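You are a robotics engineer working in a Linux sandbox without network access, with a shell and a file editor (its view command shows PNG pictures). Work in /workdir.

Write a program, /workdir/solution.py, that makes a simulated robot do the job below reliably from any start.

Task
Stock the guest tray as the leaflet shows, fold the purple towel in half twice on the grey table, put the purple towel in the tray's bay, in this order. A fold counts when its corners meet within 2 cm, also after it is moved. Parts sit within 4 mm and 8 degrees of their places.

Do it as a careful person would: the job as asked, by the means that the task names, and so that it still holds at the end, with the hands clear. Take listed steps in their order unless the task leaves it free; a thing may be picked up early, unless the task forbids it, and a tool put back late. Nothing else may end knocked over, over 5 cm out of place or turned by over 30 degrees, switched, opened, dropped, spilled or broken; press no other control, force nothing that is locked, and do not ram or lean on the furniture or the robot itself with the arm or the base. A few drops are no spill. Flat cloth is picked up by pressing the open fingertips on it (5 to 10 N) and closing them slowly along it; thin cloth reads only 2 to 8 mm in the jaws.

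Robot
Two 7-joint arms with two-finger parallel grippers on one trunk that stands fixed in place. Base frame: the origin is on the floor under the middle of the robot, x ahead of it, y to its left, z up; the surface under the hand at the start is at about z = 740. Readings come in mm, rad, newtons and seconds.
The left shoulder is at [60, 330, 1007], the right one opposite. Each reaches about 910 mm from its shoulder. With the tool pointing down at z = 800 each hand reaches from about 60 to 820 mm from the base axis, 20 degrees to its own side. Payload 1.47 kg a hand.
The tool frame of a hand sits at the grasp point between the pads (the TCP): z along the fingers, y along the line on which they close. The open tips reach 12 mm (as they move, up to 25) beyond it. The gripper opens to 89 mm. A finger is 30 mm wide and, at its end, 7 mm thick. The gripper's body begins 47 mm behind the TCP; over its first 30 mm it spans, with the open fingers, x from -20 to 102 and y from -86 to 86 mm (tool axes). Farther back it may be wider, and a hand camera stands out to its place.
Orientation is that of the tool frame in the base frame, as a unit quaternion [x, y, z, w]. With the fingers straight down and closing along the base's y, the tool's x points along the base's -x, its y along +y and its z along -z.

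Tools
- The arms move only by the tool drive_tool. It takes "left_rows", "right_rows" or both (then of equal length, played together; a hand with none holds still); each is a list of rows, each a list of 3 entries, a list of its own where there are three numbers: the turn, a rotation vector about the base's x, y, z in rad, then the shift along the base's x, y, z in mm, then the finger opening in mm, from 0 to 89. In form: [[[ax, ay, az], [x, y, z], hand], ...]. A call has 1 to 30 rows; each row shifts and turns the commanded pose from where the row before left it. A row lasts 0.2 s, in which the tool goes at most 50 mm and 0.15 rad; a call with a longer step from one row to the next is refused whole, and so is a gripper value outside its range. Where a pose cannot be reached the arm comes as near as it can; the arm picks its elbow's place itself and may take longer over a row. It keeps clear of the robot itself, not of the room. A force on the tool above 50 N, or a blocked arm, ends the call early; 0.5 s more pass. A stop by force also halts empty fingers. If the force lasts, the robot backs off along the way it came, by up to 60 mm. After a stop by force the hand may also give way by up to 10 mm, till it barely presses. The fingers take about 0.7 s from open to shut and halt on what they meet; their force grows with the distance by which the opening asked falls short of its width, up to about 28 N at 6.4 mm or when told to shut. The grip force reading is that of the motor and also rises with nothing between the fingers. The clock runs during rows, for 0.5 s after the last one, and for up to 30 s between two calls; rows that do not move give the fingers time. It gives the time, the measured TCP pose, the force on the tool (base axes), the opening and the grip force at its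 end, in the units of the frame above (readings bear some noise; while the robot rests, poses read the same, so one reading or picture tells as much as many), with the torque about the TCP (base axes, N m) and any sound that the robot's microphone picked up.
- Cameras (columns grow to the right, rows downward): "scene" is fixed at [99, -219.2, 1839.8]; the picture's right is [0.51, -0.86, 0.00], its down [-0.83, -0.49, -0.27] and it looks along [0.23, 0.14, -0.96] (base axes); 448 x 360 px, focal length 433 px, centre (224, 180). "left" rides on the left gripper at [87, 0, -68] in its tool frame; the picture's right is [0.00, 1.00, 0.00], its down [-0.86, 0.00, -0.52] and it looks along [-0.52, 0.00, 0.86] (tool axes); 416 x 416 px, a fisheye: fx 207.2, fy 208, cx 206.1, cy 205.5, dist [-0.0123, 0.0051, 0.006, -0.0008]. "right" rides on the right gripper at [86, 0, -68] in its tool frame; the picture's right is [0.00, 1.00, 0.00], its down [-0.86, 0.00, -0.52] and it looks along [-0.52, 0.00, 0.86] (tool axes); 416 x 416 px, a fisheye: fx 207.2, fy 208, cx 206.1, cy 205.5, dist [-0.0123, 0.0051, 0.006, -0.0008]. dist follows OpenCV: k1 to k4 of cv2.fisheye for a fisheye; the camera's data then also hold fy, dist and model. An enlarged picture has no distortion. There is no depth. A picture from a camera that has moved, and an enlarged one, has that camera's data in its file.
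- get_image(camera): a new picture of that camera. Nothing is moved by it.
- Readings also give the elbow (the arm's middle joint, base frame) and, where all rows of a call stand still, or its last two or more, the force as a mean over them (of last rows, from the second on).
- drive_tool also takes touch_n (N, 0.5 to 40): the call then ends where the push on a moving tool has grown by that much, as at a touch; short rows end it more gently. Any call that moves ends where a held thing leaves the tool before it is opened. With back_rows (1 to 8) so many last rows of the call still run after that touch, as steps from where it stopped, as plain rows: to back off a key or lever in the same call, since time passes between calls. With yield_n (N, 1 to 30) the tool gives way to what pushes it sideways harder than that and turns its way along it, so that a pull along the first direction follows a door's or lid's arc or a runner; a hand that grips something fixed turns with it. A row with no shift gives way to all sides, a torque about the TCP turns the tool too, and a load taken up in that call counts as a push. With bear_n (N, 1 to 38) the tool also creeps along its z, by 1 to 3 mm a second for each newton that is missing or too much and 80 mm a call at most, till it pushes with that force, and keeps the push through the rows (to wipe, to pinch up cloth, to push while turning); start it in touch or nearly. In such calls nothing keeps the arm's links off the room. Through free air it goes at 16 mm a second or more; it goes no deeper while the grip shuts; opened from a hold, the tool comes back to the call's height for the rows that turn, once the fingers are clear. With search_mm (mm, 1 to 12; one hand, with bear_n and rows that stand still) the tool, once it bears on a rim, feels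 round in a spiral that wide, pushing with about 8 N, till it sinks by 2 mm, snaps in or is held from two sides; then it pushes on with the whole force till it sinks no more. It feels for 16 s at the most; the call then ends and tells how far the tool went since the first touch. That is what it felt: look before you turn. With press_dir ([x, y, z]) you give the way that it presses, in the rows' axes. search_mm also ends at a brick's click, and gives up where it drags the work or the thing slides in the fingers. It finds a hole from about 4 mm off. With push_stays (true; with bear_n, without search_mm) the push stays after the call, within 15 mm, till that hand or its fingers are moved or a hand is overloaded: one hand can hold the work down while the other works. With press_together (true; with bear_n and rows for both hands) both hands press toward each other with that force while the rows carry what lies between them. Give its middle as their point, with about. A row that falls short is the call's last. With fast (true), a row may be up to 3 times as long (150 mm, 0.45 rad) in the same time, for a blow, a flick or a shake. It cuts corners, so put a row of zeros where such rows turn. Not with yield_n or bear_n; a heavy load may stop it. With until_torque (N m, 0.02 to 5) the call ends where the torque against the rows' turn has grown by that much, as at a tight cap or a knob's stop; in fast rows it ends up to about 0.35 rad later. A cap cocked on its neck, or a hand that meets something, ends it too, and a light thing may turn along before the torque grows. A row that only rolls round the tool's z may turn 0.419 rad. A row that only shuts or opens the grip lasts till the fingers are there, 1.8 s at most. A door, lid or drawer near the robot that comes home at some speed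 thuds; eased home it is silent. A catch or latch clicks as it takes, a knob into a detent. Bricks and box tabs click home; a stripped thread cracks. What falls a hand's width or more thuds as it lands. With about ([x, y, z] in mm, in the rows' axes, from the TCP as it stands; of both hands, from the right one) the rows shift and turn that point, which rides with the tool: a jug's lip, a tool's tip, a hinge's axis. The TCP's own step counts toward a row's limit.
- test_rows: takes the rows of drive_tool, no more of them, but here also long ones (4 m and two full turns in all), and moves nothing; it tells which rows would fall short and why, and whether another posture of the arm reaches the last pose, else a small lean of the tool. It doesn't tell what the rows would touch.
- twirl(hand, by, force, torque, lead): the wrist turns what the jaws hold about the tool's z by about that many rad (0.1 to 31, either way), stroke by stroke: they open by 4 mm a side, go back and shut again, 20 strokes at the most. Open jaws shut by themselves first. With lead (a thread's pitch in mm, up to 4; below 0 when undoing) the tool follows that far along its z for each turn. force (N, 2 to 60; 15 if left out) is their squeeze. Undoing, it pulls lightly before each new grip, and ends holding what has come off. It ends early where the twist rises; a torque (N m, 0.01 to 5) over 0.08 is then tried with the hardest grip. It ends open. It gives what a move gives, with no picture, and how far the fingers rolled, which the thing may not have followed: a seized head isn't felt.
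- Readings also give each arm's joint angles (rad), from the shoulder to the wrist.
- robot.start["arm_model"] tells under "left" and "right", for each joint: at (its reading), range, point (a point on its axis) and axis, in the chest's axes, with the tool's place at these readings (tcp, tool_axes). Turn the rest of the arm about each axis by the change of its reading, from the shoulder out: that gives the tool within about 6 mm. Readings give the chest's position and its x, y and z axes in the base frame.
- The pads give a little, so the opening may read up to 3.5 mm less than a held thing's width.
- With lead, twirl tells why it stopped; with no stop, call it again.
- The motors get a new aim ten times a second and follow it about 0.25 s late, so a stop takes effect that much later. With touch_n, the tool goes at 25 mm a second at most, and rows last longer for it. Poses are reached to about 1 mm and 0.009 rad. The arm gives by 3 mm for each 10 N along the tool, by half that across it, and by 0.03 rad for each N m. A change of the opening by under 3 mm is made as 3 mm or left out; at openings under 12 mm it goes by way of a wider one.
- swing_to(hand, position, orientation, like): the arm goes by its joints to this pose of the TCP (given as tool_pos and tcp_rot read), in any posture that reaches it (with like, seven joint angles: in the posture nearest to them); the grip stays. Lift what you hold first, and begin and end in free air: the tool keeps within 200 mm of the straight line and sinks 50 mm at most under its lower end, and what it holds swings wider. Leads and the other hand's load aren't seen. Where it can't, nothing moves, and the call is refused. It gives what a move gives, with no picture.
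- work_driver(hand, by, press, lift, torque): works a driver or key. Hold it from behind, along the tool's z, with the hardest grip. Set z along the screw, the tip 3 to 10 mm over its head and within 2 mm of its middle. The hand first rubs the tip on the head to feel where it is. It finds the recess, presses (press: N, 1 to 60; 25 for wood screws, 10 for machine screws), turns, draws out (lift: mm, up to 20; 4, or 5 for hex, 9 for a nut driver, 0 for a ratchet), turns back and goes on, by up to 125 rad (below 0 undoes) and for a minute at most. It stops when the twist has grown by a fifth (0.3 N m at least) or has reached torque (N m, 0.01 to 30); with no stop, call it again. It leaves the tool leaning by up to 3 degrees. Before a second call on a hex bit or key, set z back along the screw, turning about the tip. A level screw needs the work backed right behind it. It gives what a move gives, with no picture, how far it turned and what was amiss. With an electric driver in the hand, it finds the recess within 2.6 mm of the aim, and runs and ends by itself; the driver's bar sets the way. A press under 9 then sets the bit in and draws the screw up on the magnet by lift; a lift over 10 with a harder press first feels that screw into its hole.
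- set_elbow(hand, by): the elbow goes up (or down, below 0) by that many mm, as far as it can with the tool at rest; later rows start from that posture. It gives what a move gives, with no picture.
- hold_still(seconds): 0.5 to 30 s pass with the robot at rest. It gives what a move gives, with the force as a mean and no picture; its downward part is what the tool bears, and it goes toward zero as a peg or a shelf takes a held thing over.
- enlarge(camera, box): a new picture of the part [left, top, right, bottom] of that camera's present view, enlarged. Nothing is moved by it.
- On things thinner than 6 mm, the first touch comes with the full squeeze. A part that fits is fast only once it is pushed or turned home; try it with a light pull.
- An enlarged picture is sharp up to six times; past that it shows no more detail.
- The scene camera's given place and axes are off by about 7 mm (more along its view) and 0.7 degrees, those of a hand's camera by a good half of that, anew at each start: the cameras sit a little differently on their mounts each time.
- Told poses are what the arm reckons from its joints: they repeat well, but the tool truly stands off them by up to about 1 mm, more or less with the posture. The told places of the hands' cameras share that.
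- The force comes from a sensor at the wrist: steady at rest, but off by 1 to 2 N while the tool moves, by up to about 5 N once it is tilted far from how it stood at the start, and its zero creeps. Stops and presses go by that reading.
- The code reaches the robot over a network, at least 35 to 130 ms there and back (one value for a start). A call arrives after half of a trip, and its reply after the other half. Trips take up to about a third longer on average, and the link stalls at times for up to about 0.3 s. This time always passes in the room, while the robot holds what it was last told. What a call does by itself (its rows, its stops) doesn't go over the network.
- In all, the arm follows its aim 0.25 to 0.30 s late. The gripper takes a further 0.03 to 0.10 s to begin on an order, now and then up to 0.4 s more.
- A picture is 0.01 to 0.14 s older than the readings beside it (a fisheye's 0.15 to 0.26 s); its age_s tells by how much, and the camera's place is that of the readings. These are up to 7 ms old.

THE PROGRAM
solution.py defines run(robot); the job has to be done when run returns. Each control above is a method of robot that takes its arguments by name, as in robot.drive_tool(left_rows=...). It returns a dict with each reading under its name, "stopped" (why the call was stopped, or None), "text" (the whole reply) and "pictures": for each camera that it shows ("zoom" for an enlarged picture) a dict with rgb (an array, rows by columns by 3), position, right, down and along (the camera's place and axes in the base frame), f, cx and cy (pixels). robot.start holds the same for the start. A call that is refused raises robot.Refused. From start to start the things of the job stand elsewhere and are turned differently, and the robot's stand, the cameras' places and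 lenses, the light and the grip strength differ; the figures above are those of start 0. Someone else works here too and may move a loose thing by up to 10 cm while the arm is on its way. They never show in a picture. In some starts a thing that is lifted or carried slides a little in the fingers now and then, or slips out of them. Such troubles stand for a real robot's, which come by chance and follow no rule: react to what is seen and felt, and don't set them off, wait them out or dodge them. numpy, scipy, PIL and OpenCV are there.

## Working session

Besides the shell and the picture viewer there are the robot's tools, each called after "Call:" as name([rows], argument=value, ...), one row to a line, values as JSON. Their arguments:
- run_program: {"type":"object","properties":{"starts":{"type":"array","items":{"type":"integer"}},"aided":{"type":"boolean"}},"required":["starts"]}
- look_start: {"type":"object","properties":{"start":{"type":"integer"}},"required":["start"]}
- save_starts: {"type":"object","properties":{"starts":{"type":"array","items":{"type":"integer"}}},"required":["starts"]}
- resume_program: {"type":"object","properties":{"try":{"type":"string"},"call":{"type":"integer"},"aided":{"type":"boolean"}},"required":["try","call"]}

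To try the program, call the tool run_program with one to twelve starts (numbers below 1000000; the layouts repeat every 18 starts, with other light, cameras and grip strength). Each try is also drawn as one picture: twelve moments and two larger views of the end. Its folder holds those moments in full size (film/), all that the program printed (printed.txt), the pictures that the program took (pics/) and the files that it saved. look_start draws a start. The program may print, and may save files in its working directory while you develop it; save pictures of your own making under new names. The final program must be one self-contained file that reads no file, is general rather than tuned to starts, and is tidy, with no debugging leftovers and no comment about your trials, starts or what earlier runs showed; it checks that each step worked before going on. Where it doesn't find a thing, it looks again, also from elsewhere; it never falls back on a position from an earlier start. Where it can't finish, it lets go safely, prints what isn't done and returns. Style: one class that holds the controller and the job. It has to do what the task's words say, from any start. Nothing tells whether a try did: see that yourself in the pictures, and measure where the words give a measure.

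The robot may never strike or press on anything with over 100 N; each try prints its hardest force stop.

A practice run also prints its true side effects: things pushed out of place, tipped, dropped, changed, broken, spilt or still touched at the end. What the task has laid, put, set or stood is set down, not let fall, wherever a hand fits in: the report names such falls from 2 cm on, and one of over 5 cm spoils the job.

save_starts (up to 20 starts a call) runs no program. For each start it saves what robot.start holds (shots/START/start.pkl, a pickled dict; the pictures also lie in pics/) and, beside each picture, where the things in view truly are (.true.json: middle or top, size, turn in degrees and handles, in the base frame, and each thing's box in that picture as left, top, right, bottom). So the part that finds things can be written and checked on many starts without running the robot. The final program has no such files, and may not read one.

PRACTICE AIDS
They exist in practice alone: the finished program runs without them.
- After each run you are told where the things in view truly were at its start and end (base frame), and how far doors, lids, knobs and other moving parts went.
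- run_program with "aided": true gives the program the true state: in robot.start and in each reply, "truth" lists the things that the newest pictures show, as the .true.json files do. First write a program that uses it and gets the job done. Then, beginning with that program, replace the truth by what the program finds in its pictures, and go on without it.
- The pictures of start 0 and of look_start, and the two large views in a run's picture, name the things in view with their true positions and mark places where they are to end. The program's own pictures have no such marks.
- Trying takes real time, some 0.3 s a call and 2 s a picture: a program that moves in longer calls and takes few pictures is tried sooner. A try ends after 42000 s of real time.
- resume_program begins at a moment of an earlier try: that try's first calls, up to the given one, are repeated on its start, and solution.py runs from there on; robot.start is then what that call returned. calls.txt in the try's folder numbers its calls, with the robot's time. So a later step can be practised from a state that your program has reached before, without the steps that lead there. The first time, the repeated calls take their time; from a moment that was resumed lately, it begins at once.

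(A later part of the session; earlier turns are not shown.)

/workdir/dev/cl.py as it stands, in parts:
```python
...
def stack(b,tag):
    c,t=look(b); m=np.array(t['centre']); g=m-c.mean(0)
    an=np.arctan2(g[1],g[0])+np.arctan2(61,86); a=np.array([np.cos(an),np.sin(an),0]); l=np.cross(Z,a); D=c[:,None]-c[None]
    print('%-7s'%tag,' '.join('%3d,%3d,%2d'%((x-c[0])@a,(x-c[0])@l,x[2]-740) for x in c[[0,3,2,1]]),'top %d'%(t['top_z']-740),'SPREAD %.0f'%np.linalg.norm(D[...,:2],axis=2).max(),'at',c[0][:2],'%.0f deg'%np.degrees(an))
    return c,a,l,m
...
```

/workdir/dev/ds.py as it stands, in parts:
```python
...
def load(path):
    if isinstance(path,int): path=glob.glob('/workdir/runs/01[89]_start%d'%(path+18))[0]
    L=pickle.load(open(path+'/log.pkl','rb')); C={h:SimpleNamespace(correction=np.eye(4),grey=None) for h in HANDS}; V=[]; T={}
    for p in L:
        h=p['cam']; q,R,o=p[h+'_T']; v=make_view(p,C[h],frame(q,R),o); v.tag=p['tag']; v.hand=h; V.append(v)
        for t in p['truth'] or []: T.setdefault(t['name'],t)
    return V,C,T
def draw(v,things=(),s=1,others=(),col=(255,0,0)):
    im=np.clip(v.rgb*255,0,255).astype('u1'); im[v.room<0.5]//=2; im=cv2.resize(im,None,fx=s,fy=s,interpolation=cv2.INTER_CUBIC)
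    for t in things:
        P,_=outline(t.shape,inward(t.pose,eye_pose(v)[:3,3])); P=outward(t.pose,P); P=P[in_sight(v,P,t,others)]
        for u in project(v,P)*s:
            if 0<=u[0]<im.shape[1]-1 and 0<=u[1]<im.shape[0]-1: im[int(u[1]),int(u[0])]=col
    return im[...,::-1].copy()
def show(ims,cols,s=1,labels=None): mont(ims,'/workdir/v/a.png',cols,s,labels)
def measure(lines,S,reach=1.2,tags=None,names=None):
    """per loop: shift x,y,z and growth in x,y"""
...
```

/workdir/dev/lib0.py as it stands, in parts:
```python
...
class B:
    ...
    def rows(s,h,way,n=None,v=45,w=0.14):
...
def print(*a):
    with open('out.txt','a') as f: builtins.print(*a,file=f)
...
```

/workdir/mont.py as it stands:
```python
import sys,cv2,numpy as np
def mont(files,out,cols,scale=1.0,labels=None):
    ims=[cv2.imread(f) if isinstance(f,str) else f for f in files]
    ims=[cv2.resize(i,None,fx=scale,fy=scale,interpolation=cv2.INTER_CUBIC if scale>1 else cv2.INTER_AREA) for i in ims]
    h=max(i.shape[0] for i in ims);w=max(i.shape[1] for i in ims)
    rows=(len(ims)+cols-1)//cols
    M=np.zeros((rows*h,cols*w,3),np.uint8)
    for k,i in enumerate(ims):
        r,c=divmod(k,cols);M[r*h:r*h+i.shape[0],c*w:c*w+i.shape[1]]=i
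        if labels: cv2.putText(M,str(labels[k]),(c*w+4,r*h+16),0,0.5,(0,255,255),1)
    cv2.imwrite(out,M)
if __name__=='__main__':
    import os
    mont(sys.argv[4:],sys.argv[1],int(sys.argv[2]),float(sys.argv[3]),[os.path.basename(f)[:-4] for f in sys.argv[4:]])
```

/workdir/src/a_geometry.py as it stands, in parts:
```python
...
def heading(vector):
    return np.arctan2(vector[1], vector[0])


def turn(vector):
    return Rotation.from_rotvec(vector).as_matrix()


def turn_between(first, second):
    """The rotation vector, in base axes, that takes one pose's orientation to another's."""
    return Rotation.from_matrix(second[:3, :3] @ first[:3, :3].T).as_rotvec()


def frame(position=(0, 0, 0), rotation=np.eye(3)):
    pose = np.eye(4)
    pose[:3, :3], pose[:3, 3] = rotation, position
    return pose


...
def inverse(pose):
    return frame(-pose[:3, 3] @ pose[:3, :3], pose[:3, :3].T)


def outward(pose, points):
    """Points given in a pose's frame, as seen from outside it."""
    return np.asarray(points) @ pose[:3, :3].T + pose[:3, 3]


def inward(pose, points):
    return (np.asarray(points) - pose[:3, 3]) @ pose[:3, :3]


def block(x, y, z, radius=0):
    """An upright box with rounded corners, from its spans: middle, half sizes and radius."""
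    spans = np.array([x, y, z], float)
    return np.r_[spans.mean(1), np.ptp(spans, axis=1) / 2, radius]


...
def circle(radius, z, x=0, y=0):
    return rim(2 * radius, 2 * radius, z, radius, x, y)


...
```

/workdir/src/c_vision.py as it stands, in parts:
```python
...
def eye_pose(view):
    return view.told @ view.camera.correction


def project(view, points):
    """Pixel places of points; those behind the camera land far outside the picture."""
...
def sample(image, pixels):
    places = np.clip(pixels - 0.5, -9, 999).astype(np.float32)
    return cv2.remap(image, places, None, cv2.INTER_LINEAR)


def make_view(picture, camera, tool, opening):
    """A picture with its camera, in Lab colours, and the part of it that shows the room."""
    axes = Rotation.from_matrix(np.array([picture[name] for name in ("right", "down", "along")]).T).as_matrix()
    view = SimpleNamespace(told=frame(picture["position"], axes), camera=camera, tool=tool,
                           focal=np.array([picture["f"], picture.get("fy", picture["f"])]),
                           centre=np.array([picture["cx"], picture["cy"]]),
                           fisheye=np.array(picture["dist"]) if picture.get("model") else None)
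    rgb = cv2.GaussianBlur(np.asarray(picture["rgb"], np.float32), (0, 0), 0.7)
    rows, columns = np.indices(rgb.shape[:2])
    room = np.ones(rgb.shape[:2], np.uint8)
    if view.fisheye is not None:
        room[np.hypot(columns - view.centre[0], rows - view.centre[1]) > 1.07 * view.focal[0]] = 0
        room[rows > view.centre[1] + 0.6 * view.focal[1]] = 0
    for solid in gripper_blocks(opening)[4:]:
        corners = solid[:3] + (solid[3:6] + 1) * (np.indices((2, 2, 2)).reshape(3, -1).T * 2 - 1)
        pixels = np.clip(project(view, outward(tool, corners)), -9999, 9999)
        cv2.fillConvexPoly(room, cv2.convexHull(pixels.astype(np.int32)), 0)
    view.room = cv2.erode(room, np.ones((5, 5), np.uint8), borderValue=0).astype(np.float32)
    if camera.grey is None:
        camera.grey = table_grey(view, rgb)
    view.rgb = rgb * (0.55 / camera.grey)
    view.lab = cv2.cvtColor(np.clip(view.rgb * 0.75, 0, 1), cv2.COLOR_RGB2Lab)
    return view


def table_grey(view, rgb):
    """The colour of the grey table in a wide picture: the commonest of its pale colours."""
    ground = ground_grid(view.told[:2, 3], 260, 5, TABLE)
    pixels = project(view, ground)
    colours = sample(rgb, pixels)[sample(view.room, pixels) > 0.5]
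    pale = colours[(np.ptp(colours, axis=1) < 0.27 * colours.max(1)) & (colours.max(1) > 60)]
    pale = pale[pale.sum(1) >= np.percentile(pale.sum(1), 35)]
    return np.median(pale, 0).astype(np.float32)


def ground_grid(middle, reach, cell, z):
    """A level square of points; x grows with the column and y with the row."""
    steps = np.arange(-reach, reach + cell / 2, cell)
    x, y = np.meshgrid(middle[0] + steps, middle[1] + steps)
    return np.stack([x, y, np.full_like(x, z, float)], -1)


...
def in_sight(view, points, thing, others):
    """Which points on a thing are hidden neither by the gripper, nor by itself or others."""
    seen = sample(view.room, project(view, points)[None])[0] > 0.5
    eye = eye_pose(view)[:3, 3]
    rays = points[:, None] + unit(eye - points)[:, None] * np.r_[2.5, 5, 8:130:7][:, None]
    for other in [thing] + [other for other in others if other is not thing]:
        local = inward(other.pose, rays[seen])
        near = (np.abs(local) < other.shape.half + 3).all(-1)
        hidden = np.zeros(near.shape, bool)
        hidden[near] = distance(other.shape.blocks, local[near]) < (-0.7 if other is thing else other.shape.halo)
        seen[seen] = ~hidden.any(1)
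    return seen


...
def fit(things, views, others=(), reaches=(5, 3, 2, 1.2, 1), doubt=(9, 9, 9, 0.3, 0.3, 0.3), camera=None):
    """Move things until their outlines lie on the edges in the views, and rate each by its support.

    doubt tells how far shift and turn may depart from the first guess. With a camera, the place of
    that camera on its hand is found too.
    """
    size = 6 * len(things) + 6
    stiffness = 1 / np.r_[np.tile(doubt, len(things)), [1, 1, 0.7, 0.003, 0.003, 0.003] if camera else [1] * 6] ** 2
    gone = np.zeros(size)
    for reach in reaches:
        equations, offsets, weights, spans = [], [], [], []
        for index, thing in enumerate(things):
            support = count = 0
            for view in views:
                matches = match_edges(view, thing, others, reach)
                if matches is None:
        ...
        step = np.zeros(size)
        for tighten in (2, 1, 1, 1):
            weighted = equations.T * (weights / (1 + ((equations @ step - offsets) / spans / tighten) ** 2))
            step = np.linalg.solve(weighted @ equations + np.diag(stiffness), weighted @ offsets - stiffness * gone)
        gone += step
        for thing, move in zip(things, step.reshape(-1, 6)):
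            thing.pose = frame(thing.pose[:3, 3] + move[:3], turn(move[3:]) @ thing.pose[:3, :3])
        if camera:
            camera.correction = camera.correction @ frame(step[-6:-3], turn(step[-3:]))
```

View /workdir/v/a.png

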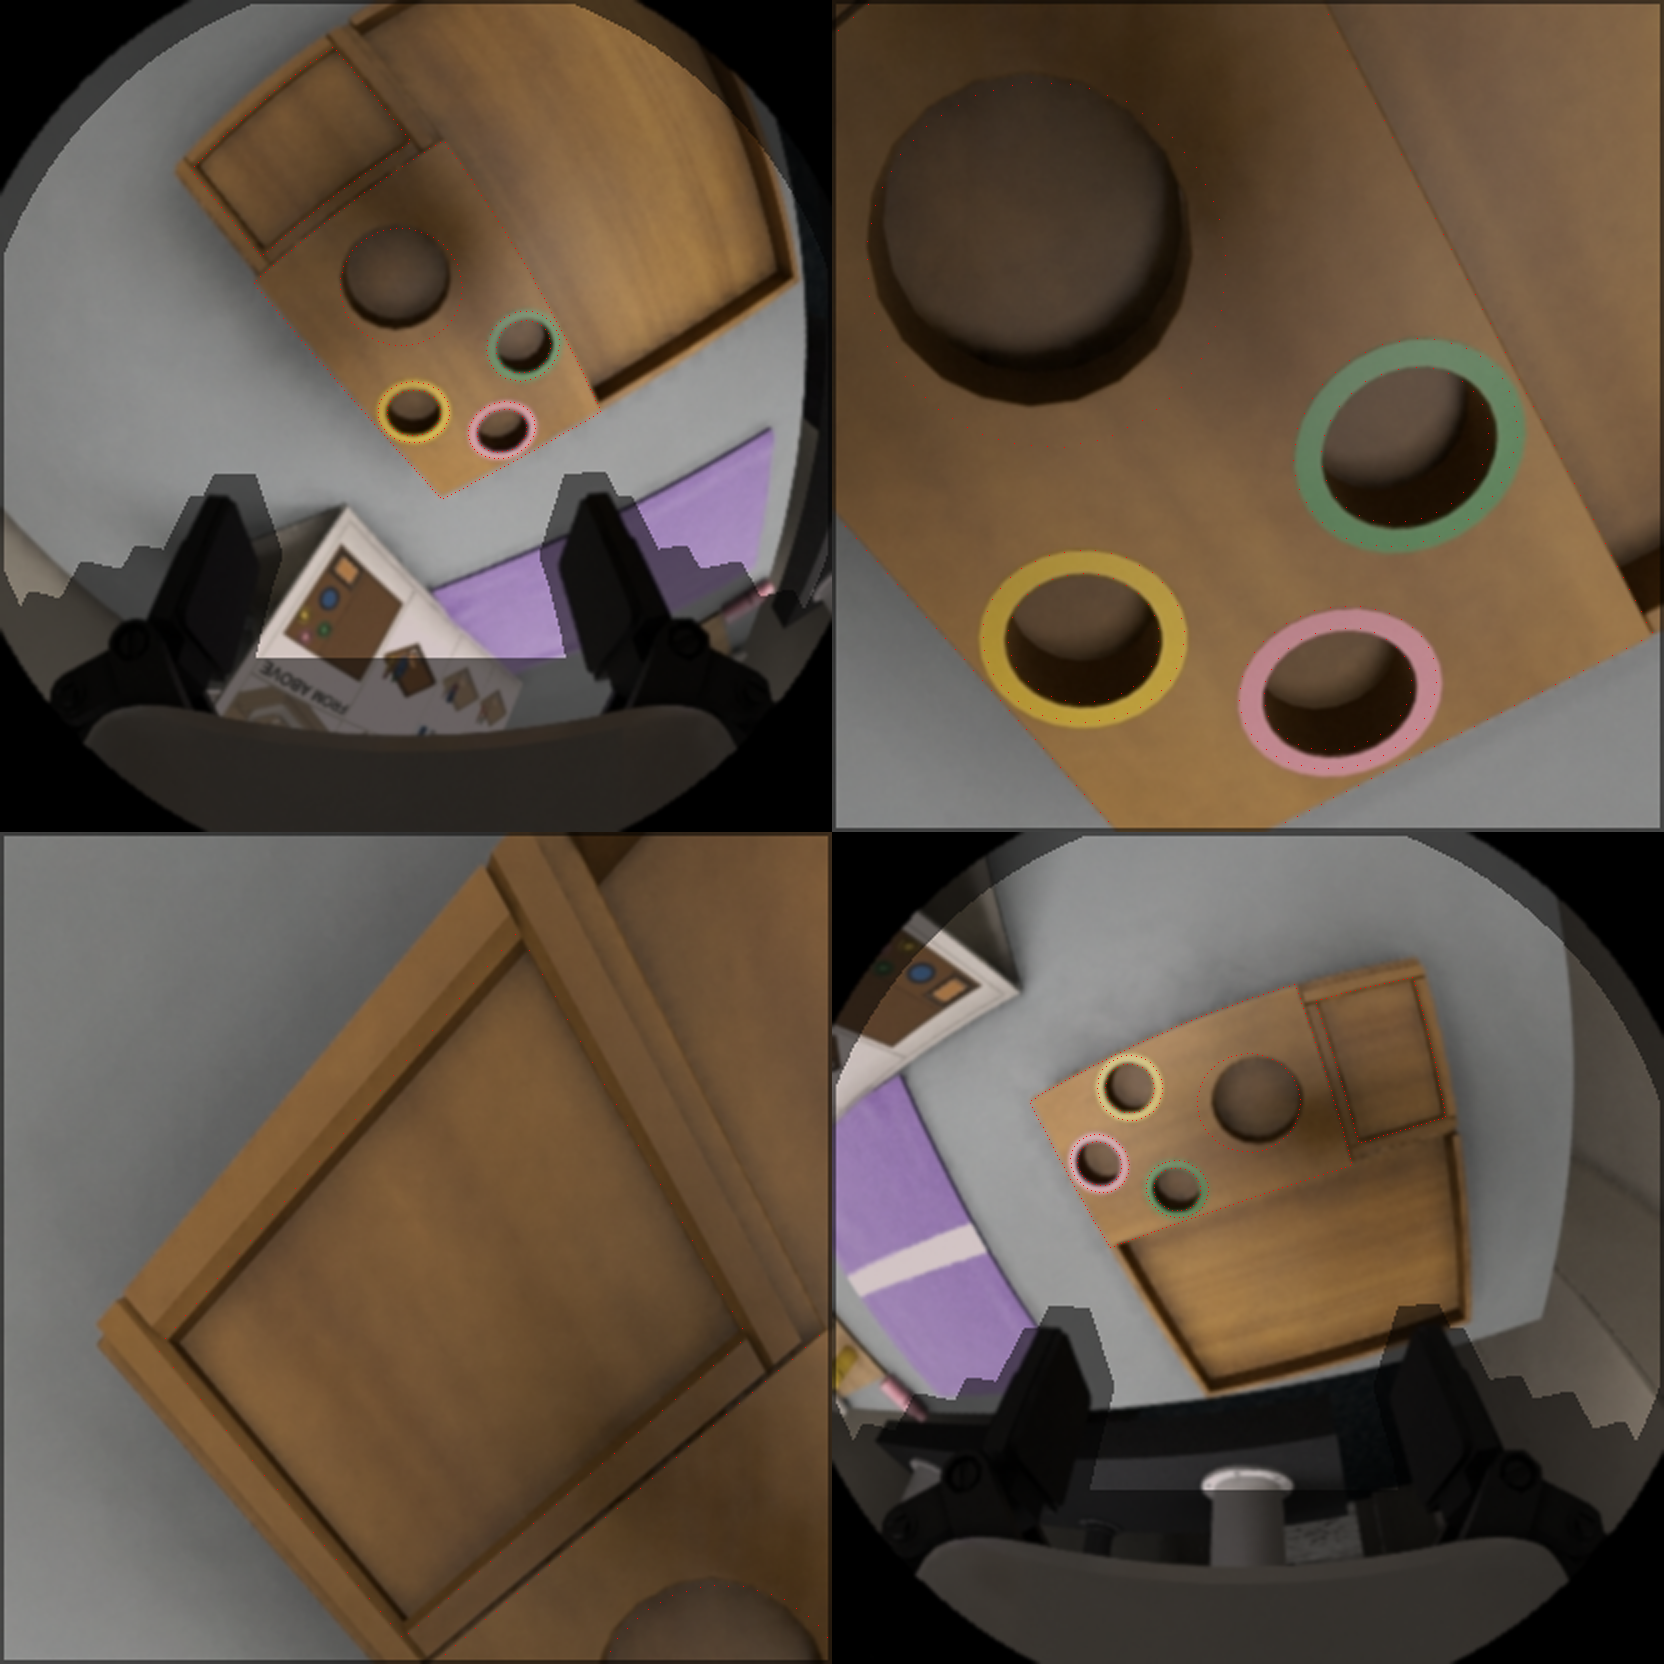

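```bash
cd /workdir/dev; sed -i 's/\[1, 1, 0.7, 0.003, 0.003, 0.003\]/[3, 3, 6, 0.008, 0.008, 0.008]/' ../src/c_vision.py; cat > m3.py <<'E'
exec(open('/workdir/dev/ds.py').read())
def tray():
    rings=[(87.5,101.8),(123.1,61.75),(51.9,61.75)]
    lines=[circle(r,z,*c) for c in rings for r,z in ((20.7,25.3),(15.45,25.2))]+[circle(25,25,87.5,-5),rim(90,60.5,25,0,87.5,-85.7),rim(115,173,25,0,87.5,38.4)]
    return SimpleNamespace(lines=lines,hulls=[],spacing=3,blocks=np.array([block((-145,145),(-125,125),(0,5))]),half=np.array([150,130,30]),halo=0)
S=[];K={}
for n in range(18):
    V,C,T=load(n); t=T['bamboo guest tray']; th=SimpleNamespace(shape=tray(),pose=frame([*t['centre'][:2],740],turn(UP*np.radians(t['yaw']))))
    W=[v for v in V if v.hand=='right' and v.tag!='towel']
    fit([th],W,reaches=(8,5,4,3,2,2,1,1),doubt=(9,9,.05,1e-4,1e-4,.3),camera=C['right'])
    print(n,'%.2f'%th.support,th.pose[:3,3]-[*t['centre'][:2],740],'%.2f'%(np.degrees(heading(th.pose[:3,0]))-t['yaw']),C['right'].correction[:3,3],np.degrees(turn_between(np.eye(4),C['right'].correction)),end=' | ')
    for v in W:
        if v.tag in('over','rings'):
            t2=SimpleNamespace(**vars(th)); fit([t2],[v],reaches=(1.5,1,1),doubt=(9,9,9,1e-4,1e-4,.3)); print((t2.pose-th.pose)[:3,3].round(1),end='')
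    print(); K[n]=C['right'].correction
    if th.support>0.5: S.append((th,W))
measure(th.shape.lines,S,reach=1.2)
pickle.dump(K,open('calR.pkl','wb'))
ims=[]
for th,W in S[:12]:
    F=[v for v in W if v.fisheye is not None]; v=SimpleNamespace(**vars(F[0])); v.rgb=np.max([f.rgb for f in F],0)
    y,x=np.meshgrid(np.arange(25,75,.15),np.arange(-30,30,.15)); px=project(v,outward(v.tool,np.stack([x,y,0*x+12.5],-1))); px2=project(v,outward(v.tool,np.stack([x,-y,0*x+12.5],-1)))
    im=np.clip(np.dstack([sample(v.rgb[...,1],px),sample(v.rgb[...,1],px2),sample(v.rgb[...,1],px2)])**0.6*300,0,255).astype('u1')
    for yy in (44.4,51.4): im[::4,int((yy-25)/.15)]=(0,0,255)
    for xx in (-15,15): im[int((xx+30)/.15),::4]=(0,0,255)
    ims.append(im)
show(ims,4)
E
time python3 m3.py
```

```text
0 0.70 [ 0.74 -0.35 -0.  ] 0.40 [1.85 3.56 5.37] [-0.16 -0.06 -0.01] | [-0.9  1.2 -3.3][-0.2 -0.1 -0.1][-0.4 -0.2 -0.1][-0.2 -0.1  0.5]
1 0.69 [ 1.39 -0.56  0.  ] 0.15 [ 0.33 -2.3  -6.1 ] [-0.03 -0.03 -0.69] | [-0.3  0.1 -0.7][-0.1  0.1  0.2][-0.4  0.4 -0. ][-0.5  0.2 -0.4]
2 0.73 [ 0.9  -0.09  0.  ] -0.01 [ 2.02 -1.14 -6.58] [-0.23 -0.22  0.15] | [1.1 0.7 2.2][-0.1  0.  -0.2][ 0.1 -0.1 -0.2][ 0.1 -0.2 -0.1]
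3 0.75 [-0.02  0.29 -0.  ] 0.01 [-2.04  0.51 -4.73] [-0.18 -0.33  0.21] | [-0.1  0.9 -2.7][-0.4 -0.2  0.3][-0.4 -0.   0.2][-0.3 -0.1 -0.1]
4 0.72 [ 1.01  0.67 -0.  ] -0.56 [-3.29  0.22 -4.13] [-0.41  0.35 -0.13] | [-0.5 -0.6 -1.8][-0.4 -0.2 -0.1][-0.2 -0.3 -0.3][-0.2 -0.4 -0.1]
5 0.70 [-0.53  1.29  0.  ] 0.44 [-1.12 -2.37 -0.88] [ 0.05  0.09 -0.06] | [-1.  -1.  -3.1][ 0.2 -0.2 -0.1][ 0.3 -0.3 -0.2][ 0.2 -0.5 -0.1]
6 0.73 [0.74 0.4  0.  ] -0.38 [-0.27 -1.36 -4.38] [ 0.02  0.26 -0.28] | [-0.3  0.4  0.5][ 0.2  0.1 -0.2][ 0.1  0.  -0.1][ 0.  -0.   0.1]
7 0.76 [-0.71  0.47  0.  ] 0.05 [-1.14 -0.25  3.89] [-0.77 -0.19  0.06] | [-0.6  0.9 -2.4][-0.2 -0.2  0.2][-0.4 -0.1 -0.1][-0.3 -0.3 -0. ]
8 0.74 [-0.05  0.04  0.  ] 0.33 [-4.11  1.77 18.87] [ 0.09  0.59 -0.16] | [-1.   0.3 -2.2][-0.2 -0.3 -0.1][-0.2 -0.3  0. ][-0.1 -0.3  0.2]
9 0.71 [-0.39  0.16 -0.  ] 0.15 [ 4.15 -1.86 -2.18] [-0.26  0.38 -0.42] | [-1.2 -0.6 -2.4][-0.3  0.1 -0. ][-0.5  0.2 -0.3][-0.4  0.4  0.1]
10 0.76 [-1.03 -0.1   0.  ] -0.75 [-1.17 -0.79  2.48] [-0.13  0.35  0.17] | [-0.3  0.8 -2.1][-0.  -0.2  0.3][-0.3 -0.1 -0. ][-0.3 -0.2 -0. ]
11 0.72 [-0.71  0.56 -0.  ] 0.21 [-1.62 -1.18  5.2 ] [-0.08  0.33 -0.07] | [-0.9  1.  -2.3][-0.2 -0.2  0.2][-0.4 -0.4 -0.4][-0.3 -0.2  0.2]
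12 0.71 [-0.44 -0.31 -0.  ] -0.16 [-0.36  0.94 -0.26] [-0.12 -0.43 -0.01] | [-0.3 -0.8 -1.4][-0.2 -0.5 -0.4][-0.2 -0.1 -0.3][-0.1 -0.3 -0.1]
13 0.74 [ 0.04  0.68 -0.  ] 0.36 [  2.16  -2.35 -11.34] [ 0.48  0.03 -0.11] | [-0.7  1.3 -2.4][-0.2 -0.1 -0. ][-0.2 -0.2  0.2][-0.4 -0.4  0.1]
14 0.70 [ 0.22  0.76 -0.  ] 0.00 [-2.06 -1.12 -9.45] [-0.58 -0.35 -0.03] | [-0.7 -0.7 -1.3][-0.8 -0.2  0.5][-0.4 -0.3 -1.2][-0.5 -0.3 -0. ]
15 0.72 [ 1.01 -0.21  0.  ] 0.13 [-2.86  3.5   3.65] [-0.13  0.29  0.12] | [-0.4  0.2 -0.5][-0.4 -0.1  0.1][-0.2 -0.3 -0.3][-0.3 -0.2 -0. ]
16 0.76 [-0.55  0.29  0.  ] 0.22 [ 0.19 -1.33  2.55] [-0.24  0.03  0.21] | [-1.1  0.5 -2.1][-0.3 -0.2  0. ][-0.1 -0.3  0.2][-0.2 -0.5 -0.1]
17 0.69 [-0.04 -0.03  0.  ] -0.16 [ 1.8  -0.46  5.13] [-0.26 -0.11  0.51] | [ 0.2  0.2 -1.3][-0.2  0.5 -0.2][-0.3  0.3  0.2][-0.4  0.3 -0.1]
0 centre [ 87.53 101.89  25.39] size [41.36 41.37] was [ 87.5 101.8  25.3] [41.4 41.4] support 0.82
1 centre [ 87.53 101.89  25.21] size [31. 31.] was [ 87.5 101.8  25.2] [30.9 30.9] support 0.75
2 centre [123.12  61.75  25.4 ] size [41.51 41.35] was [123.1   61.75  25.3 ] [41.4 41.4] support 0.76
3 centre [123.08  61.76  25.14] size [30.96 30.92] was [123.1   61.75  25.2 ] [30.9 30.9] support 0.71
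4 centre [51.89 61.85 25.31] size [41.34 41.37] was [51.9  61.75 25.3 ] [41.4 41.4] support 0.80
5 centre [51.88 61.86 25.15] size [30.99 30.99] was [51.9  61.75 25.2 ] [30.9 30.9] support 0.72
6 centre [87.34 -5.31 24.33] size [53.13 53.24] was [87.5 -5.  25. ] [50. 50.] support 0.48
7 centre [ 87.91 -85.72  24.81] size [90.15 60.27] was [ 87.5 -85.7  25. ] [90.  60.5] support 0.40
8 centre [87.44 38.22 24.97] size [114.88 172.97] was [87.5 38.4 25. ] [115. 173.] support 0.62
real	0m23.522s
user	0m18.915s
sys	0m5.240s
```

View /workdir/v/a.png

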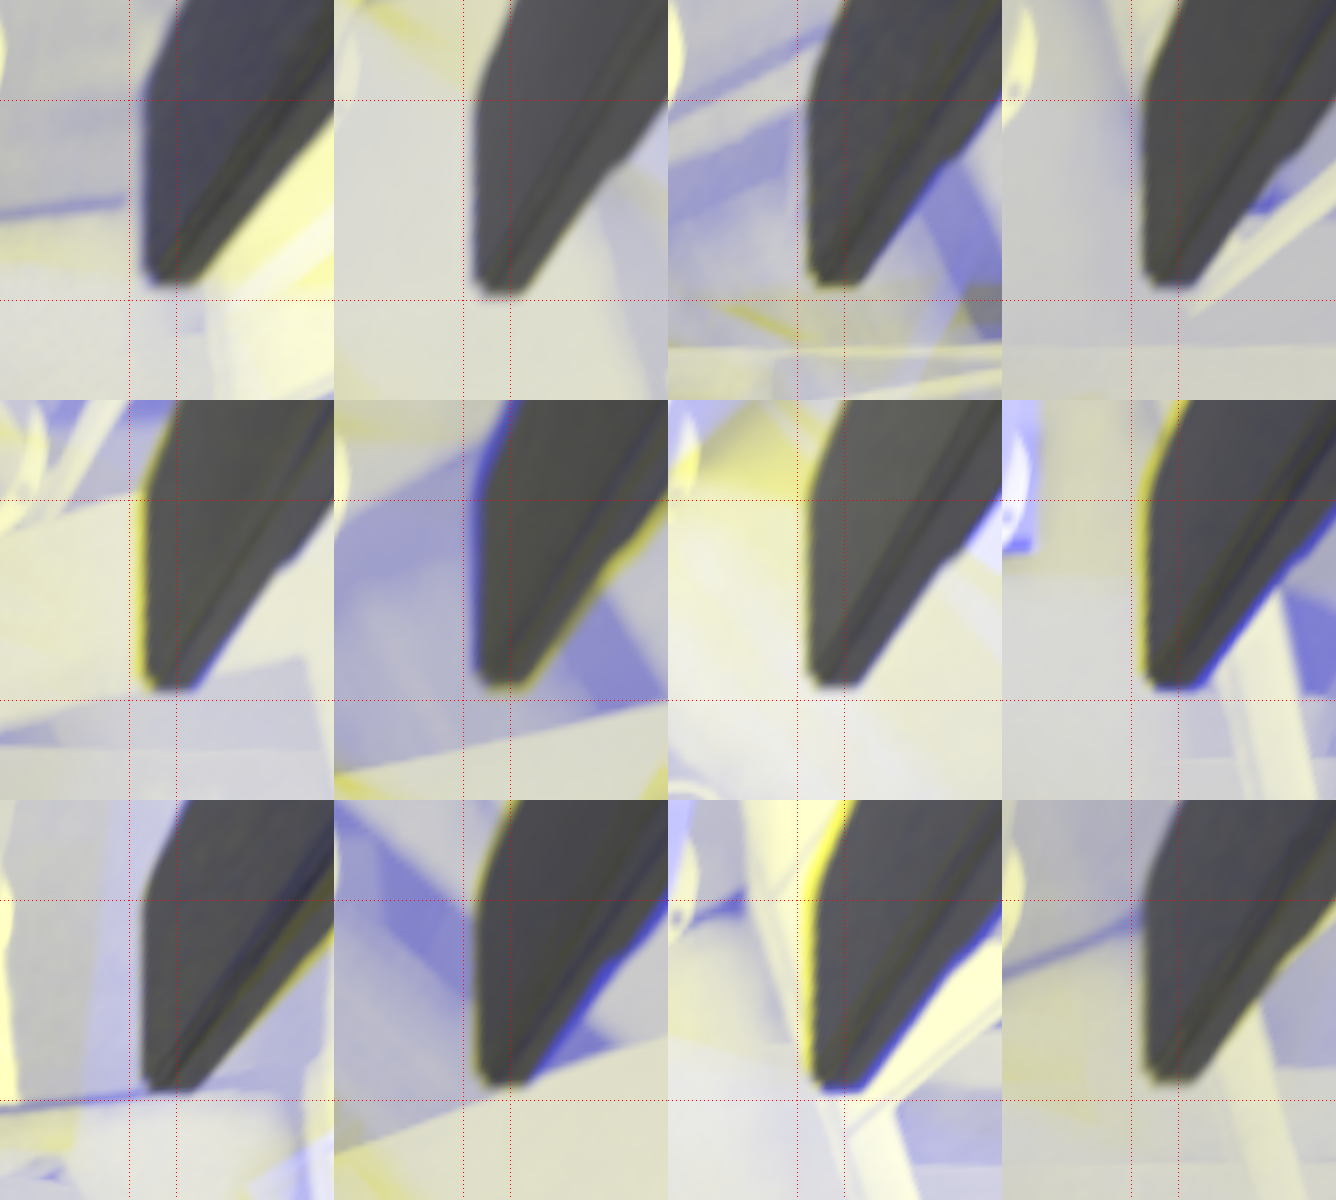

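```bash
cd /workdir/src; python3 - <<'E'
s=open('c_vision.py').read()
s=s.replace("    return view.told @ view.camera.correction\n","    return view.tool @ view.camera.correction @ view.mount\n")
s=s.replace("told=frame(picture[\"position\"], axes), camera=camera, tool=tool,","mount=inverse(tool) @ frame(picture[\"position\"], axes), camera=camera, tool=tool,")
s=s.replace("ground_grid(view.told[:2, 3], 260","ground_grid(eye_pose(view)[:2, 3], 260")
s=s.replace("""                    eye = eye_pose(view)
                    rows[:, -6:] = -np.c_[growth @ eye[:3, :3], np.cross(points - eye[:3, 3], growth) @ eye[:3, :3]]
""","""                    local = growth @ view.tool[:3, :3]
                    rows[:, -6:] = -np.c_[local, np.cross(inward(view.tool, points), local)]
""")
s=s.replace("camera.correction = camera.correction @ frame(step[-6:-3], turn(step[-3:]))","camera.correction = frame(step[-6:-3], turn(step[-3:])) @ camera.correction")
s=s.replace("[3, 3, 6, 0.008, 0.008, 0.008] if camera else [1] * 6]","camera.doubt if camera else [1] * 6]")
s+='''

def calibrate_on_fingers(views):
    """Find a camera's place from its open fingers, which alone stay dark in all its wide pictures."""
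    view = SimpleNamespace(**vars(views[0]))
    camera = view.camera
    lightness = np.minimum(np.max([each.lab[..., 0] for each in views], 0), 30)
    view.lab, view.room = np.dstack([lightness] * 3), np.ones_like(view.room)
    fingers = Thing("fingers", view.tool)
    camera.doubt = (6, 4, 6, 1e-4, 1e-4, 0.004)
    fit([fingers], [view], reaches=(14, 10, 7, 5, 3, 2, 1), doubt=[1e-4] * 3 + [1e-6] * 3, camera=camera)
    held_to = 0.06 if fingers.support > 0.35 else 4
    camera.doubt = (held_to, held_to, held_to, 0.008, 0.008, 0.008)
    return fingers.support
'''
open('c_vision.py','w').write(s)
E
cat > b_models.py <<'E'


# ------------------------------------------------------------------------------------------ models

def make_shape(blocks, hulls=(), lines=(), spacing=3.0, halo=1.5, **more):
    """Blocks give the bulk, hulls the silhouette and lines the edges that show from above."""
    blocks = np.array(blocks)
    return SimpleNamespace(blocks=blocks, hulls=[np.concatenate(hull) for hull in hulls], lines=list(lines),
                           half=(np.abs(blocks[:, :3]) + blocks[:, 3:6]).max(0), spacing=spacing, halo=halo, **more)


def Thing(name, pose):
    return SimpleNamespace(name=name, shape=SHAPES["bottle" if name in BOTTLES else name], pose=pose,
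                           support=0.0, evidence=0.0)


BOTTLES = ("yellow", "pink", "green")
RINGS = ((87.5, 101.9), (123.1, 61.8), (51.9, 61.8))
SLATS = (-30, -10, 10, 30)
SHAPES = {
    "fingers": make_shape(
        [block((0, 1), (0, 1), (-99, -98))], spacing=1.5,
        hulls=[[rim(28.8, 6.5, 11.3, y=49.05 * side), rim(28.8, 9, -12, y=50.3 * side)] for side in (-1, 1)]),
    "tray": make_shape(
        [block((-145, 145), (-125, 125), (0, 7)), block((30, 145), (-125, 125), (0, 19))], halo=-1,
        lines=[circle(radius, 25.25, *ring) for ring in RINGS for radius in (20.7, 15.5)]
        + [circle(26.6, 25, 87.5, -5.3), rim(90, 60.3, 25, 0, 87.5, -85.7), rim(115, 173, 25, 0, 87.5, 38.3)]),
    "dish": make_shape(
        [block((-42.5, 42.5), (-28, 28), (-9, 9), 8)],
        hulls=[[rim(85, 56, 9, 8), rim(80, 51, -9, 8)]], lines=[rim(85, 56, 9, 8), rim(78, 49, 9, 5)]),
    "rack": make_shape(
        [block((x - 5, x + 5), (-22, 22), (0, 4.5)) for x in SLATS]
        + [block((-35, 35), (y - 3, y + 3), (-4.5, 0)) for y in (-15, 15)],
        lines=[rim(10, 44, 4.5, x=x) for x in SLATS]),
    "soap": make_shape(
        [block((-31, 31), (-20, 20), (-8, 8), 7), block((-27, 27), (-16, 16), (-13, 13), 4)],
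        hulls=[[rim(62 - 12 * (1 - np.cos(a)), 40 - 12 * (1 - np.cos(a)), side * (7 + 6 * np.sin(a)), 1 + 6 * np.cos(a))
                for a in np.linspace(0, np.pi / 2, 5) for side in (-1, 1)]]),
    "mug": make_shape(
        [block((-28.3, 28.3), (-28.3, 28.3), (20, 41), 28.3), block((-25, 25), (-25, 25), (-41, 20), 25)],
        hulls=[[circle(28.3, 41), circle(25, -41)]], lines=[circle(28.3, 41), circle(25.3, 41)]),
    "bottle": make_shape(
        [block((-14, 14), (-14, 14), (-41, 18), 14), block((-10, 10), (-10, 10), (18, 41), 10)],
        hulls=[[circle(14, -41), circle(14, 18), circle(10, 27)], [circle(10.5, 28), circle(10.5, 41)]],
        lines=[circle(10.5, 41)], spacing=2.0),
}
E
cat > ../dev/m4.py <<'E'
exec(open('/workdir/dev/ds.py').read())
K=[]
for n in range(18):
    V,C,T=load(n); t=T['bamboo guest tray']; th=Thing('tray',frame([*t['centre'][:2],740],turn(UP*np.radians(t['yaw']))))
    s=[calibrate_on_fingers([v for v in V if v.hand==h and v.fisheye is not None]) for h in HANDS]; c=C['right']; c0=c.correction.copy()
    W=[v for v in V if v.hand=='right' and v.tag not in('towel','over')]; c.doubt=(3,3,3,.008,.008,.008)
    fit([th],W,reaches=(5,4,3,2,2,1,1),doubt=(9,9,.005,1e-4,1e-4,.3),camera=c); K.append((c.correction-c0)[:3,3])
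    print(n,np.array(s),'%.2f'%th.support,C['left'].correction[:3,3],c0[:3,3],K[-1],np.degrees(turn_between(c0,c.correction)))
print(np.mean(K,0),np.std(K,0))
V,C,T=load('/workdir/runs/003_start0'); W=V[20:]; print(calibrate_on_fingers([v for v in W if v.fisheye is not None]))
N={'dish':'white soap dish','rack':'bamboo soap rack','soap':'orange guest soap','mug':'blue tooth mug','green':'green guest bottle'}
ths=[Thing(k,frame(T[m]['centre'],turn(UP*np.radians(T[m]['yaw'])))) for k,m in N.items()]
fit(ths,W,ths,reaches=(5,4,3,2,2,1,1),doubt=(9,9,.05,1e-4,1e-4,.3),camera=C['left'])
for t in ths:
    print(t.name,t.pose[:3,3],t.support); measure(t.shape.lines,[(t,W)],tags=[t.name])
def big(v,t):
    im=draw(v,[],1.3); m=(draw(v,[t],1.3,col=(255,0,0))!=im).any(2); im[cv2.dilate(m.astype('u1'),np.ones((2,2)))>0]=(0,0,255); return im
show([big(v,t) for t in ths[2:] for v in W if v.tag==t.name],3)
E
cd ../dev; time python3 m4.py
```

```text
0 [0.53 0.54] 0.78 [ 2.3  -0.06  6.26] [-5.27  1.43  2.91] [-0.78  0.3  -0.37] [ 0.03 -0.15 -0.06]
1 [0.53 0.53] 0.76 [0.05 0.01 1.93] [ 5.39  0.68 -4.48] [-0.23 -0.23  0.36] [ 0.36 -0.05  0.31]
2 [0.55 0.54] 0.81 [-3.91  3.56  1.43] [ 5.44  1.43 -6.29] [-1.27  0.12  0.82] [ 0.14 -0.27  0.23]
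3 [0.53 0.55] 0.82 [-1.79  3.96  8.85] [ 3.02 -2.77 -5.2 ] [-1.29  0.31  0.6 ] [ 0.22 -0.16  0.07]
4 [0.52 0.54] 0.81 [-0.71 -6.91 -1.16] [ 2.42 -1.64 -4.73] [-0.73 -0.97  0.36] [-0.15 -0.48  0.15]
5 [0.51 0.55] 0.77 [ 3.58 -0.36 -1.3 ] [ 3.25 -1.62  0.25] [-0.71  0.66  0.25] [0.   0.04 0.12]
6 [0.57 0.55] 0.81 [ 2.61 -1.92 -8.08] [ 5.32  0.85 -3.79] [-1.59 -0.43  0.66] [-0.01 -0.07  0.06]
7 [0.57 0.52] 0.84 [ 4.15 -1.92 -3.86] [-1.58 -0.74  1.68] [-1.12 -0.43  0.58] [ 0.19 -0.77  0.04]
8 [0.51 0.52] 0.81 [-1.02  0.14  2.74] [-10.74  -2.7   15.  ] [-0.51 -0.6   0.35] [-0.44  0.12  0.08]
9 [0.55 0.51] 0.79 [ 0.87 -3.25  1.77] [ 3.46  5.49 -1.78] [-1.09 -0.27  0.41] [-0.03 -0.25 -0.25]
10 [0.56 0.55] 0.83 [2.07 0.75 0.31] [0.23 0.4  1.94] [-1.08 -0.71  0.41] [-0.3  -0.1  -0.11]
11 [0.56 0.56] 0.80 [ 1.21  0.86 -2.02] [-0.07 -0.7   4.5 ] [-1.66  0.14  0.41] [-0.15 -0.1  -0.57]
12 [0.52 0.53] 0.78 [3.63 2.53 1.36] [ 1.24 -1.83 -0.61] [-1.93  0.77 -0.38] [ 0.35 -0.17 -0.04]
13 [0.54 0.56] 0.81 [-2.75  0.53  5.74] [ 9.98  2.53 -8.7 ] [-1.46 -0.32  0.85] [ 0.    0.46 -0.04]
14 [0.55 0.54] 0.77 [ 7.36 -4.95 -3.22] [ 6.06 -2.79 -8.86] [-0.72  0.31  0.37] [ 0.36 -0.66  0.06]
15 [0.56 0.54] 0.81 [ 3.46 -2.85 -7.81] [-3.19 -1.86 -0.53] [-1.76 -0.41  1.52] [-0.25 -0.17  0.03]
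16 [0.55 0.56] 0.83 [-2.31 -0.57 -2.04] [1.06 0.3  2.14] [-1.46 -0.05  0.34] [-0.1  -0.27  0.07]
17 [0.54 0.5 ] 0.76 [ 3.02 -2.98 -1.19] [-1.62  1.24  5.29] [-0.83  0.08 -1.07] [-0.18 -0.3   0.17]
[-1.12 -0.1   0.36] [0.45 0.46 0.53]
0.5457784505046591
dish [316.73 406.07 758.01] 0.6806171156666599
0 centre [-0.06 -0.24  8.54] size [84.99 56.06] was [0. 0. 9.] [85. 56.] support 0.69
1 centre [-0.07 -0.42  8.83] size [79.9  50.61] was [0. 0. 9.] [78. 49.] support 0.54
rack [438.29 377.36 753.04] 0.6333031181997208
0 centre [-28.77  -0.18   6.93] size [ 9.69 43.7 ] was [-30.    0.    4.5] [10. 44.] support 0.77
1 centre [-9.07 -0.1   6.32] size [ 9.59 43.59] was [-10.    0.    4.5] [10. 44.] support 0.77
2 centre [10.48 -0.2   5.48] size [ 9.64 44.  ] was [10.   0.   4.5] [10. 44.] support 0.72
3 centre [30.45 -0.09  4.97] size [ 9.54 43.89] was [30.   0.   4.5] [10. 44.] support 0.72
soap [296.82 316.55 761.97] 0.5150491457498201
mug [399.18 226.47 790.03] 0.6328301062400451
0 centre [ 0.04  0.2  39.9 ] size [57.9  57.72] was [ 0.  0. 41.] [56.6 56.6] support 0.66
1 centre [ 0.04  0.25 39.9 ] size [51.6 51.4] was [ 0.  0. 41.] [50.6 50.6] support 0.66
green [309.   239.59 789.97] 0.6660838254804153
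0 centre [-0.18 -0.23 39.09] size [21.04 20.94] was [ 0.  0. 41.] [21. 21.] support 0.58
real	0m19.993s
user	0m20.529s
sys	0m0.916s
```

View /workdir/v/a.png

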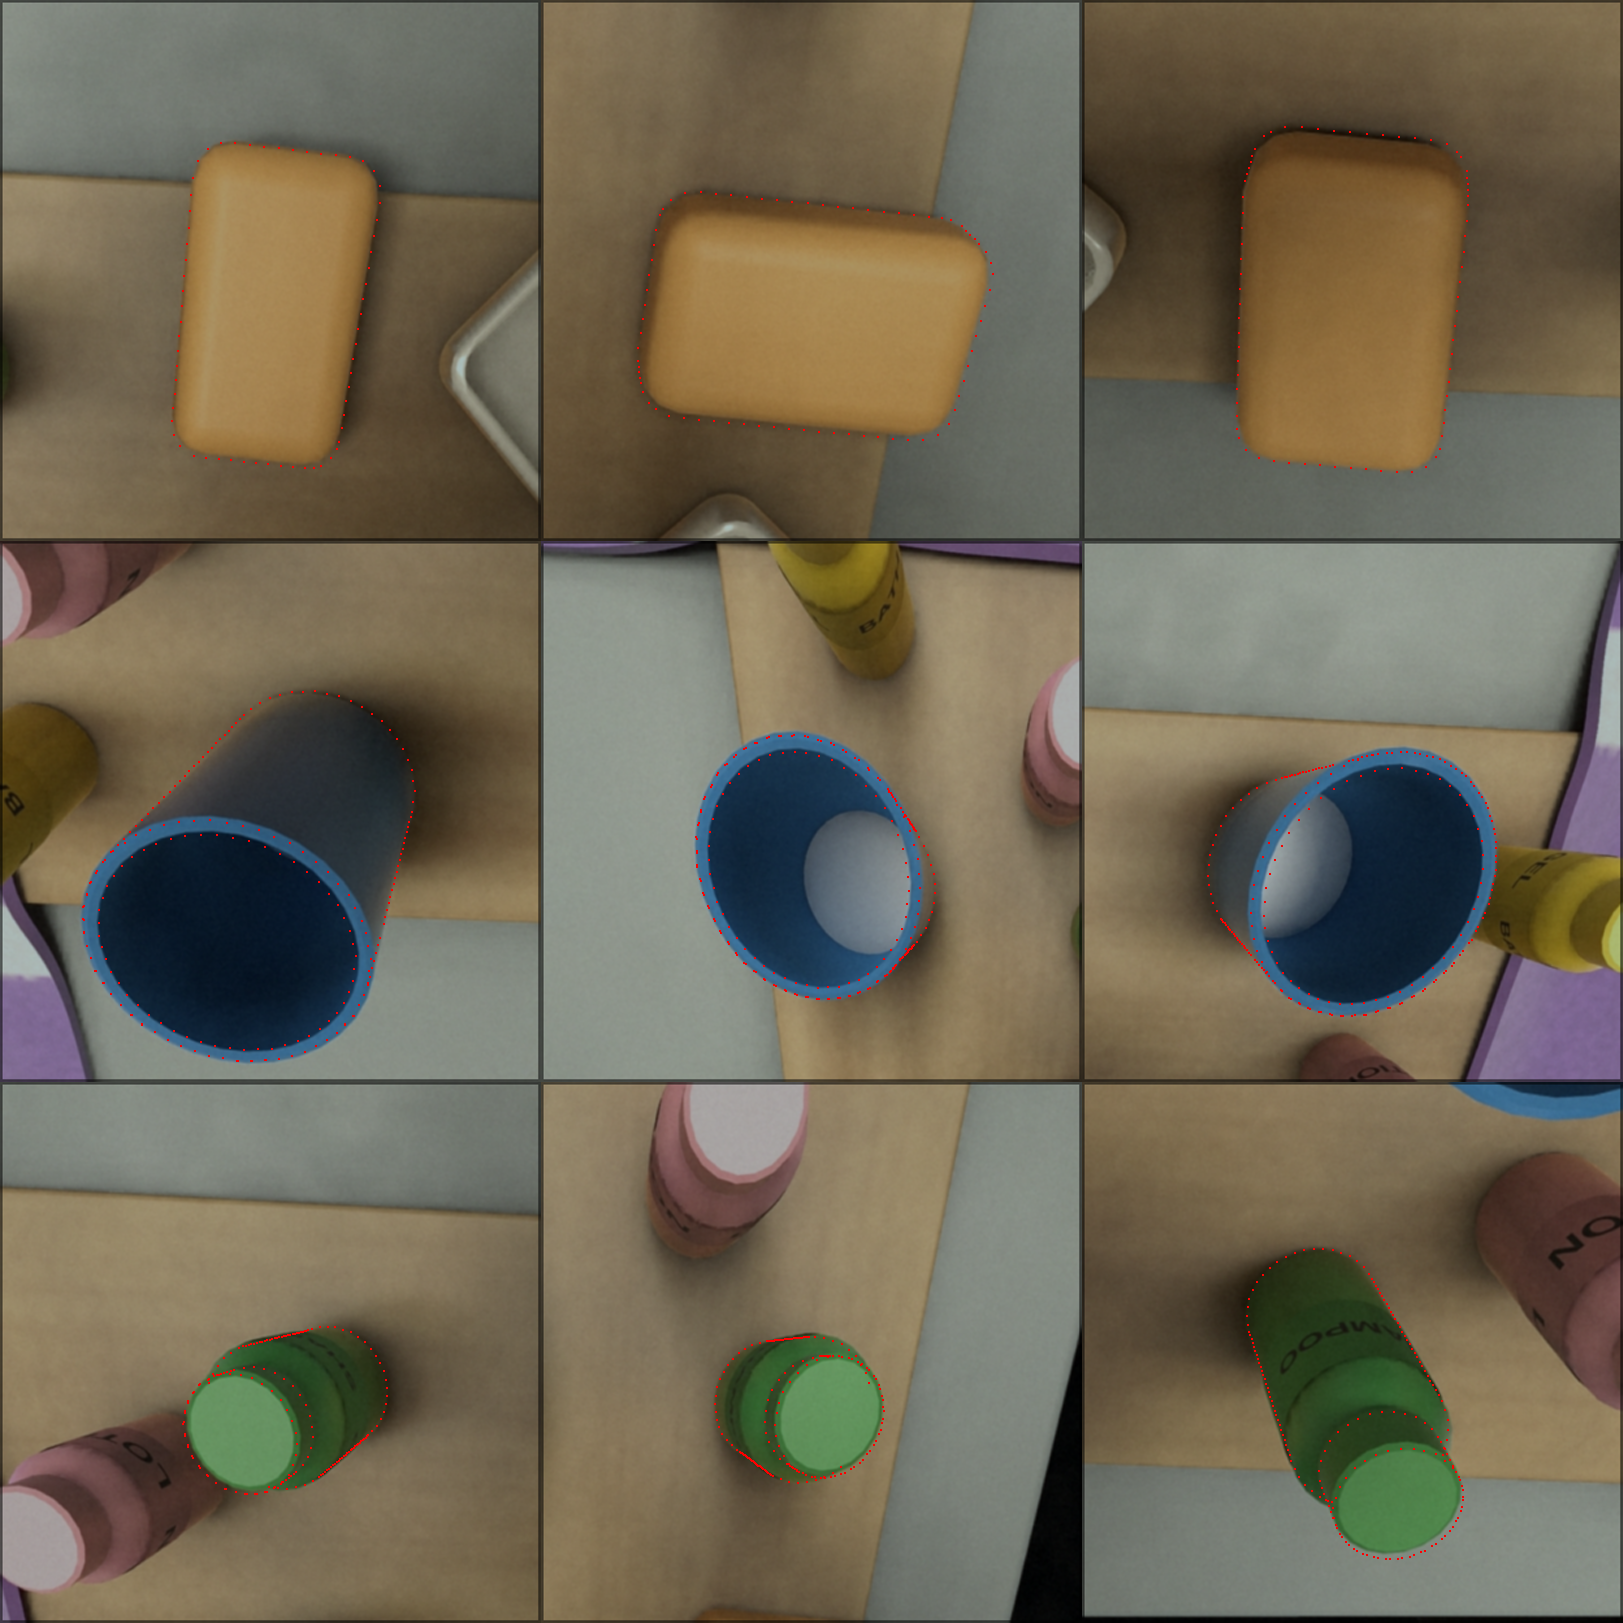

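```bash
cd /workdir/dev; sed -i 's/hulls=\[\[rim(28.8, 6.5, 11.3, y=49.05 \* side), rim(28.8, 9, -12, y=50.3 \* side)\]/hulls=[[rim(28.8, 6.5, 11.7, 0, -1.1, 49.05 * side), rim(28.8, 9, -12, 0, -1.1, 50.3 * side)]/' ../src/b_models.py; cat > m5.py <<'E'
exec(open('/workdir/dev/ds.py').read())
V,C,T=load('/workdir/runs/003_start0'); W=V[20:]; calibrate_on_fingers([v for v in W if v.fisheye is not None])
N={'dish':'white soap dish','rack':'bamboo soap rack','soap':'orange guest soap','mug':'blue tooth mug','green':'green guest bottle'}
ths=[Thing(k,frame(T[m]['centre'],turn(UP*np.radians(T[m]['yaw'])))) for k,m in N.items()]
B={'dish':([85,56,8,80,50.8,5,81,52,9],lambda p:dict(hulls=[[rim(p[0],p[1],p[8],p[2]),rim(p[6],p[7],-9,p[2])]],lines=[rim(p[0],p[1],p[8],p[2]),rim(p[3],p[4],9,p[5])])),
'rack':([9.6,43.8,30,10],lambda p:dict(lines=[rim(p[0],p[1],4.5,x=x) for x in(-p[2],-p[3],p[3],p[2])])),
'soap':([62,40,8,8,9],lambda p:dict(hulls=[[rim(p[0]-2*p[2]*(1-np.cos(a)),p[1]-2*p[2]*(1-np.cos(a)),s*(13-p[3]+p[3]*np.sin(a)),max(.1,p[4]-p[2]*(1-np.cos(a)))) for a in np.linspace(0,np.pi/2,5) for s in(-1,1)]])),
'mug':([28.6,25.5,25,41],lambda p:dict(hulls=[[circle(p[0],p[3]),circle(p[2],-41)]],lines=[circle(p[0],p[3]),circle(p[1],p[3])])),
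'green':([14,20,10,27,10,28,40.5,9.2,13.5],lambda p:dict(hulls=[[circle(p[8],-41),circle(p[0],-38),circle(p[0],p[1]),circle(p[2],p[3])],[circle(p[4],p[5]),circle(p[4],p[6])]],lines=[circle(p[7],41)]))}
for rnd in range(3):
    fit(ths,W,ths,reaches=(3,2,1,1),doubt=(9,9,.3,.02,.02,.3),camera=C['left'])
    for t in ths:
        p,f=B[t.name]; Z=[v for v in W if v.tag==t.name]; bl=t.shape.blocks
        def sc(p):
            t.shape=make_shape(bl,spacing=1.5,**f(p)); fit([t],Z,ths,reaches=(.8,.8),doubt=(9,9,.1,.01,.01,.3)); return t.support
        best=sc(p)
        for st in ((1,.4),(.5,.2),(.2,))[rnd]:
            for i in range(len(p)):
                for d in(st,-st):
                    for _ in range(5):
                        q=list(p); q[i]+=d; s=sc(q)
                        if s<=best+1e-3: break
                        best=s; p[:]=q
        sc(p)
        if rnd==2: print(t.name,'%.2f'%best,np.array(p),t.pose[:3,3],np.degrees(t.pose[:2,2]))
print(C['left'].correction)
def big(v,t):
    im=draw(v,[],1.3); m=(draw(v,[t],1.3,col=(255,0,0))!=im).any(2); im[m]=(0,0,255); return im
show([big(v,t) for t in (ths[0],ths[1]) for v in W if v.tag==t.name],3)
E
time python3 m5.py
```

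```text
dish 0.82 [84.8 56.2  8.  79.8 50.8  6.  80.8 52.   8.6] [314.45 405.3  758.02] [-0.51  0.4 ]
rack 0.85 [ 9.6 43.8 30.  10. ] [436.12 378.86 753.74] [ 0.02 -0.36]
soap 0.86 [62.  40.   9.5  7.8  8.6] [296.31 315.42 761.93] [1.45 0.48]
mug 0.90 [28.6 25.5 19.3 41. ] [400.9  227.82 790.26] [-0.46  0.39]
green 0.77 [14.  22.2 10.5 26.6 10.4 27.2 41.5 10.6 13.1] [310.45 239.08 788.75] [-0.16 -0.16]
[[ 1.    0.03 -0.    0.55]
 [-0.03  1.   -0.    1.41]
 [ 0.    0.    1.    2.09]
 [ 0.    0.    0.    1.  ]]
real	0m26.181s
user	0m27.452s
sys	0m0.283s
```

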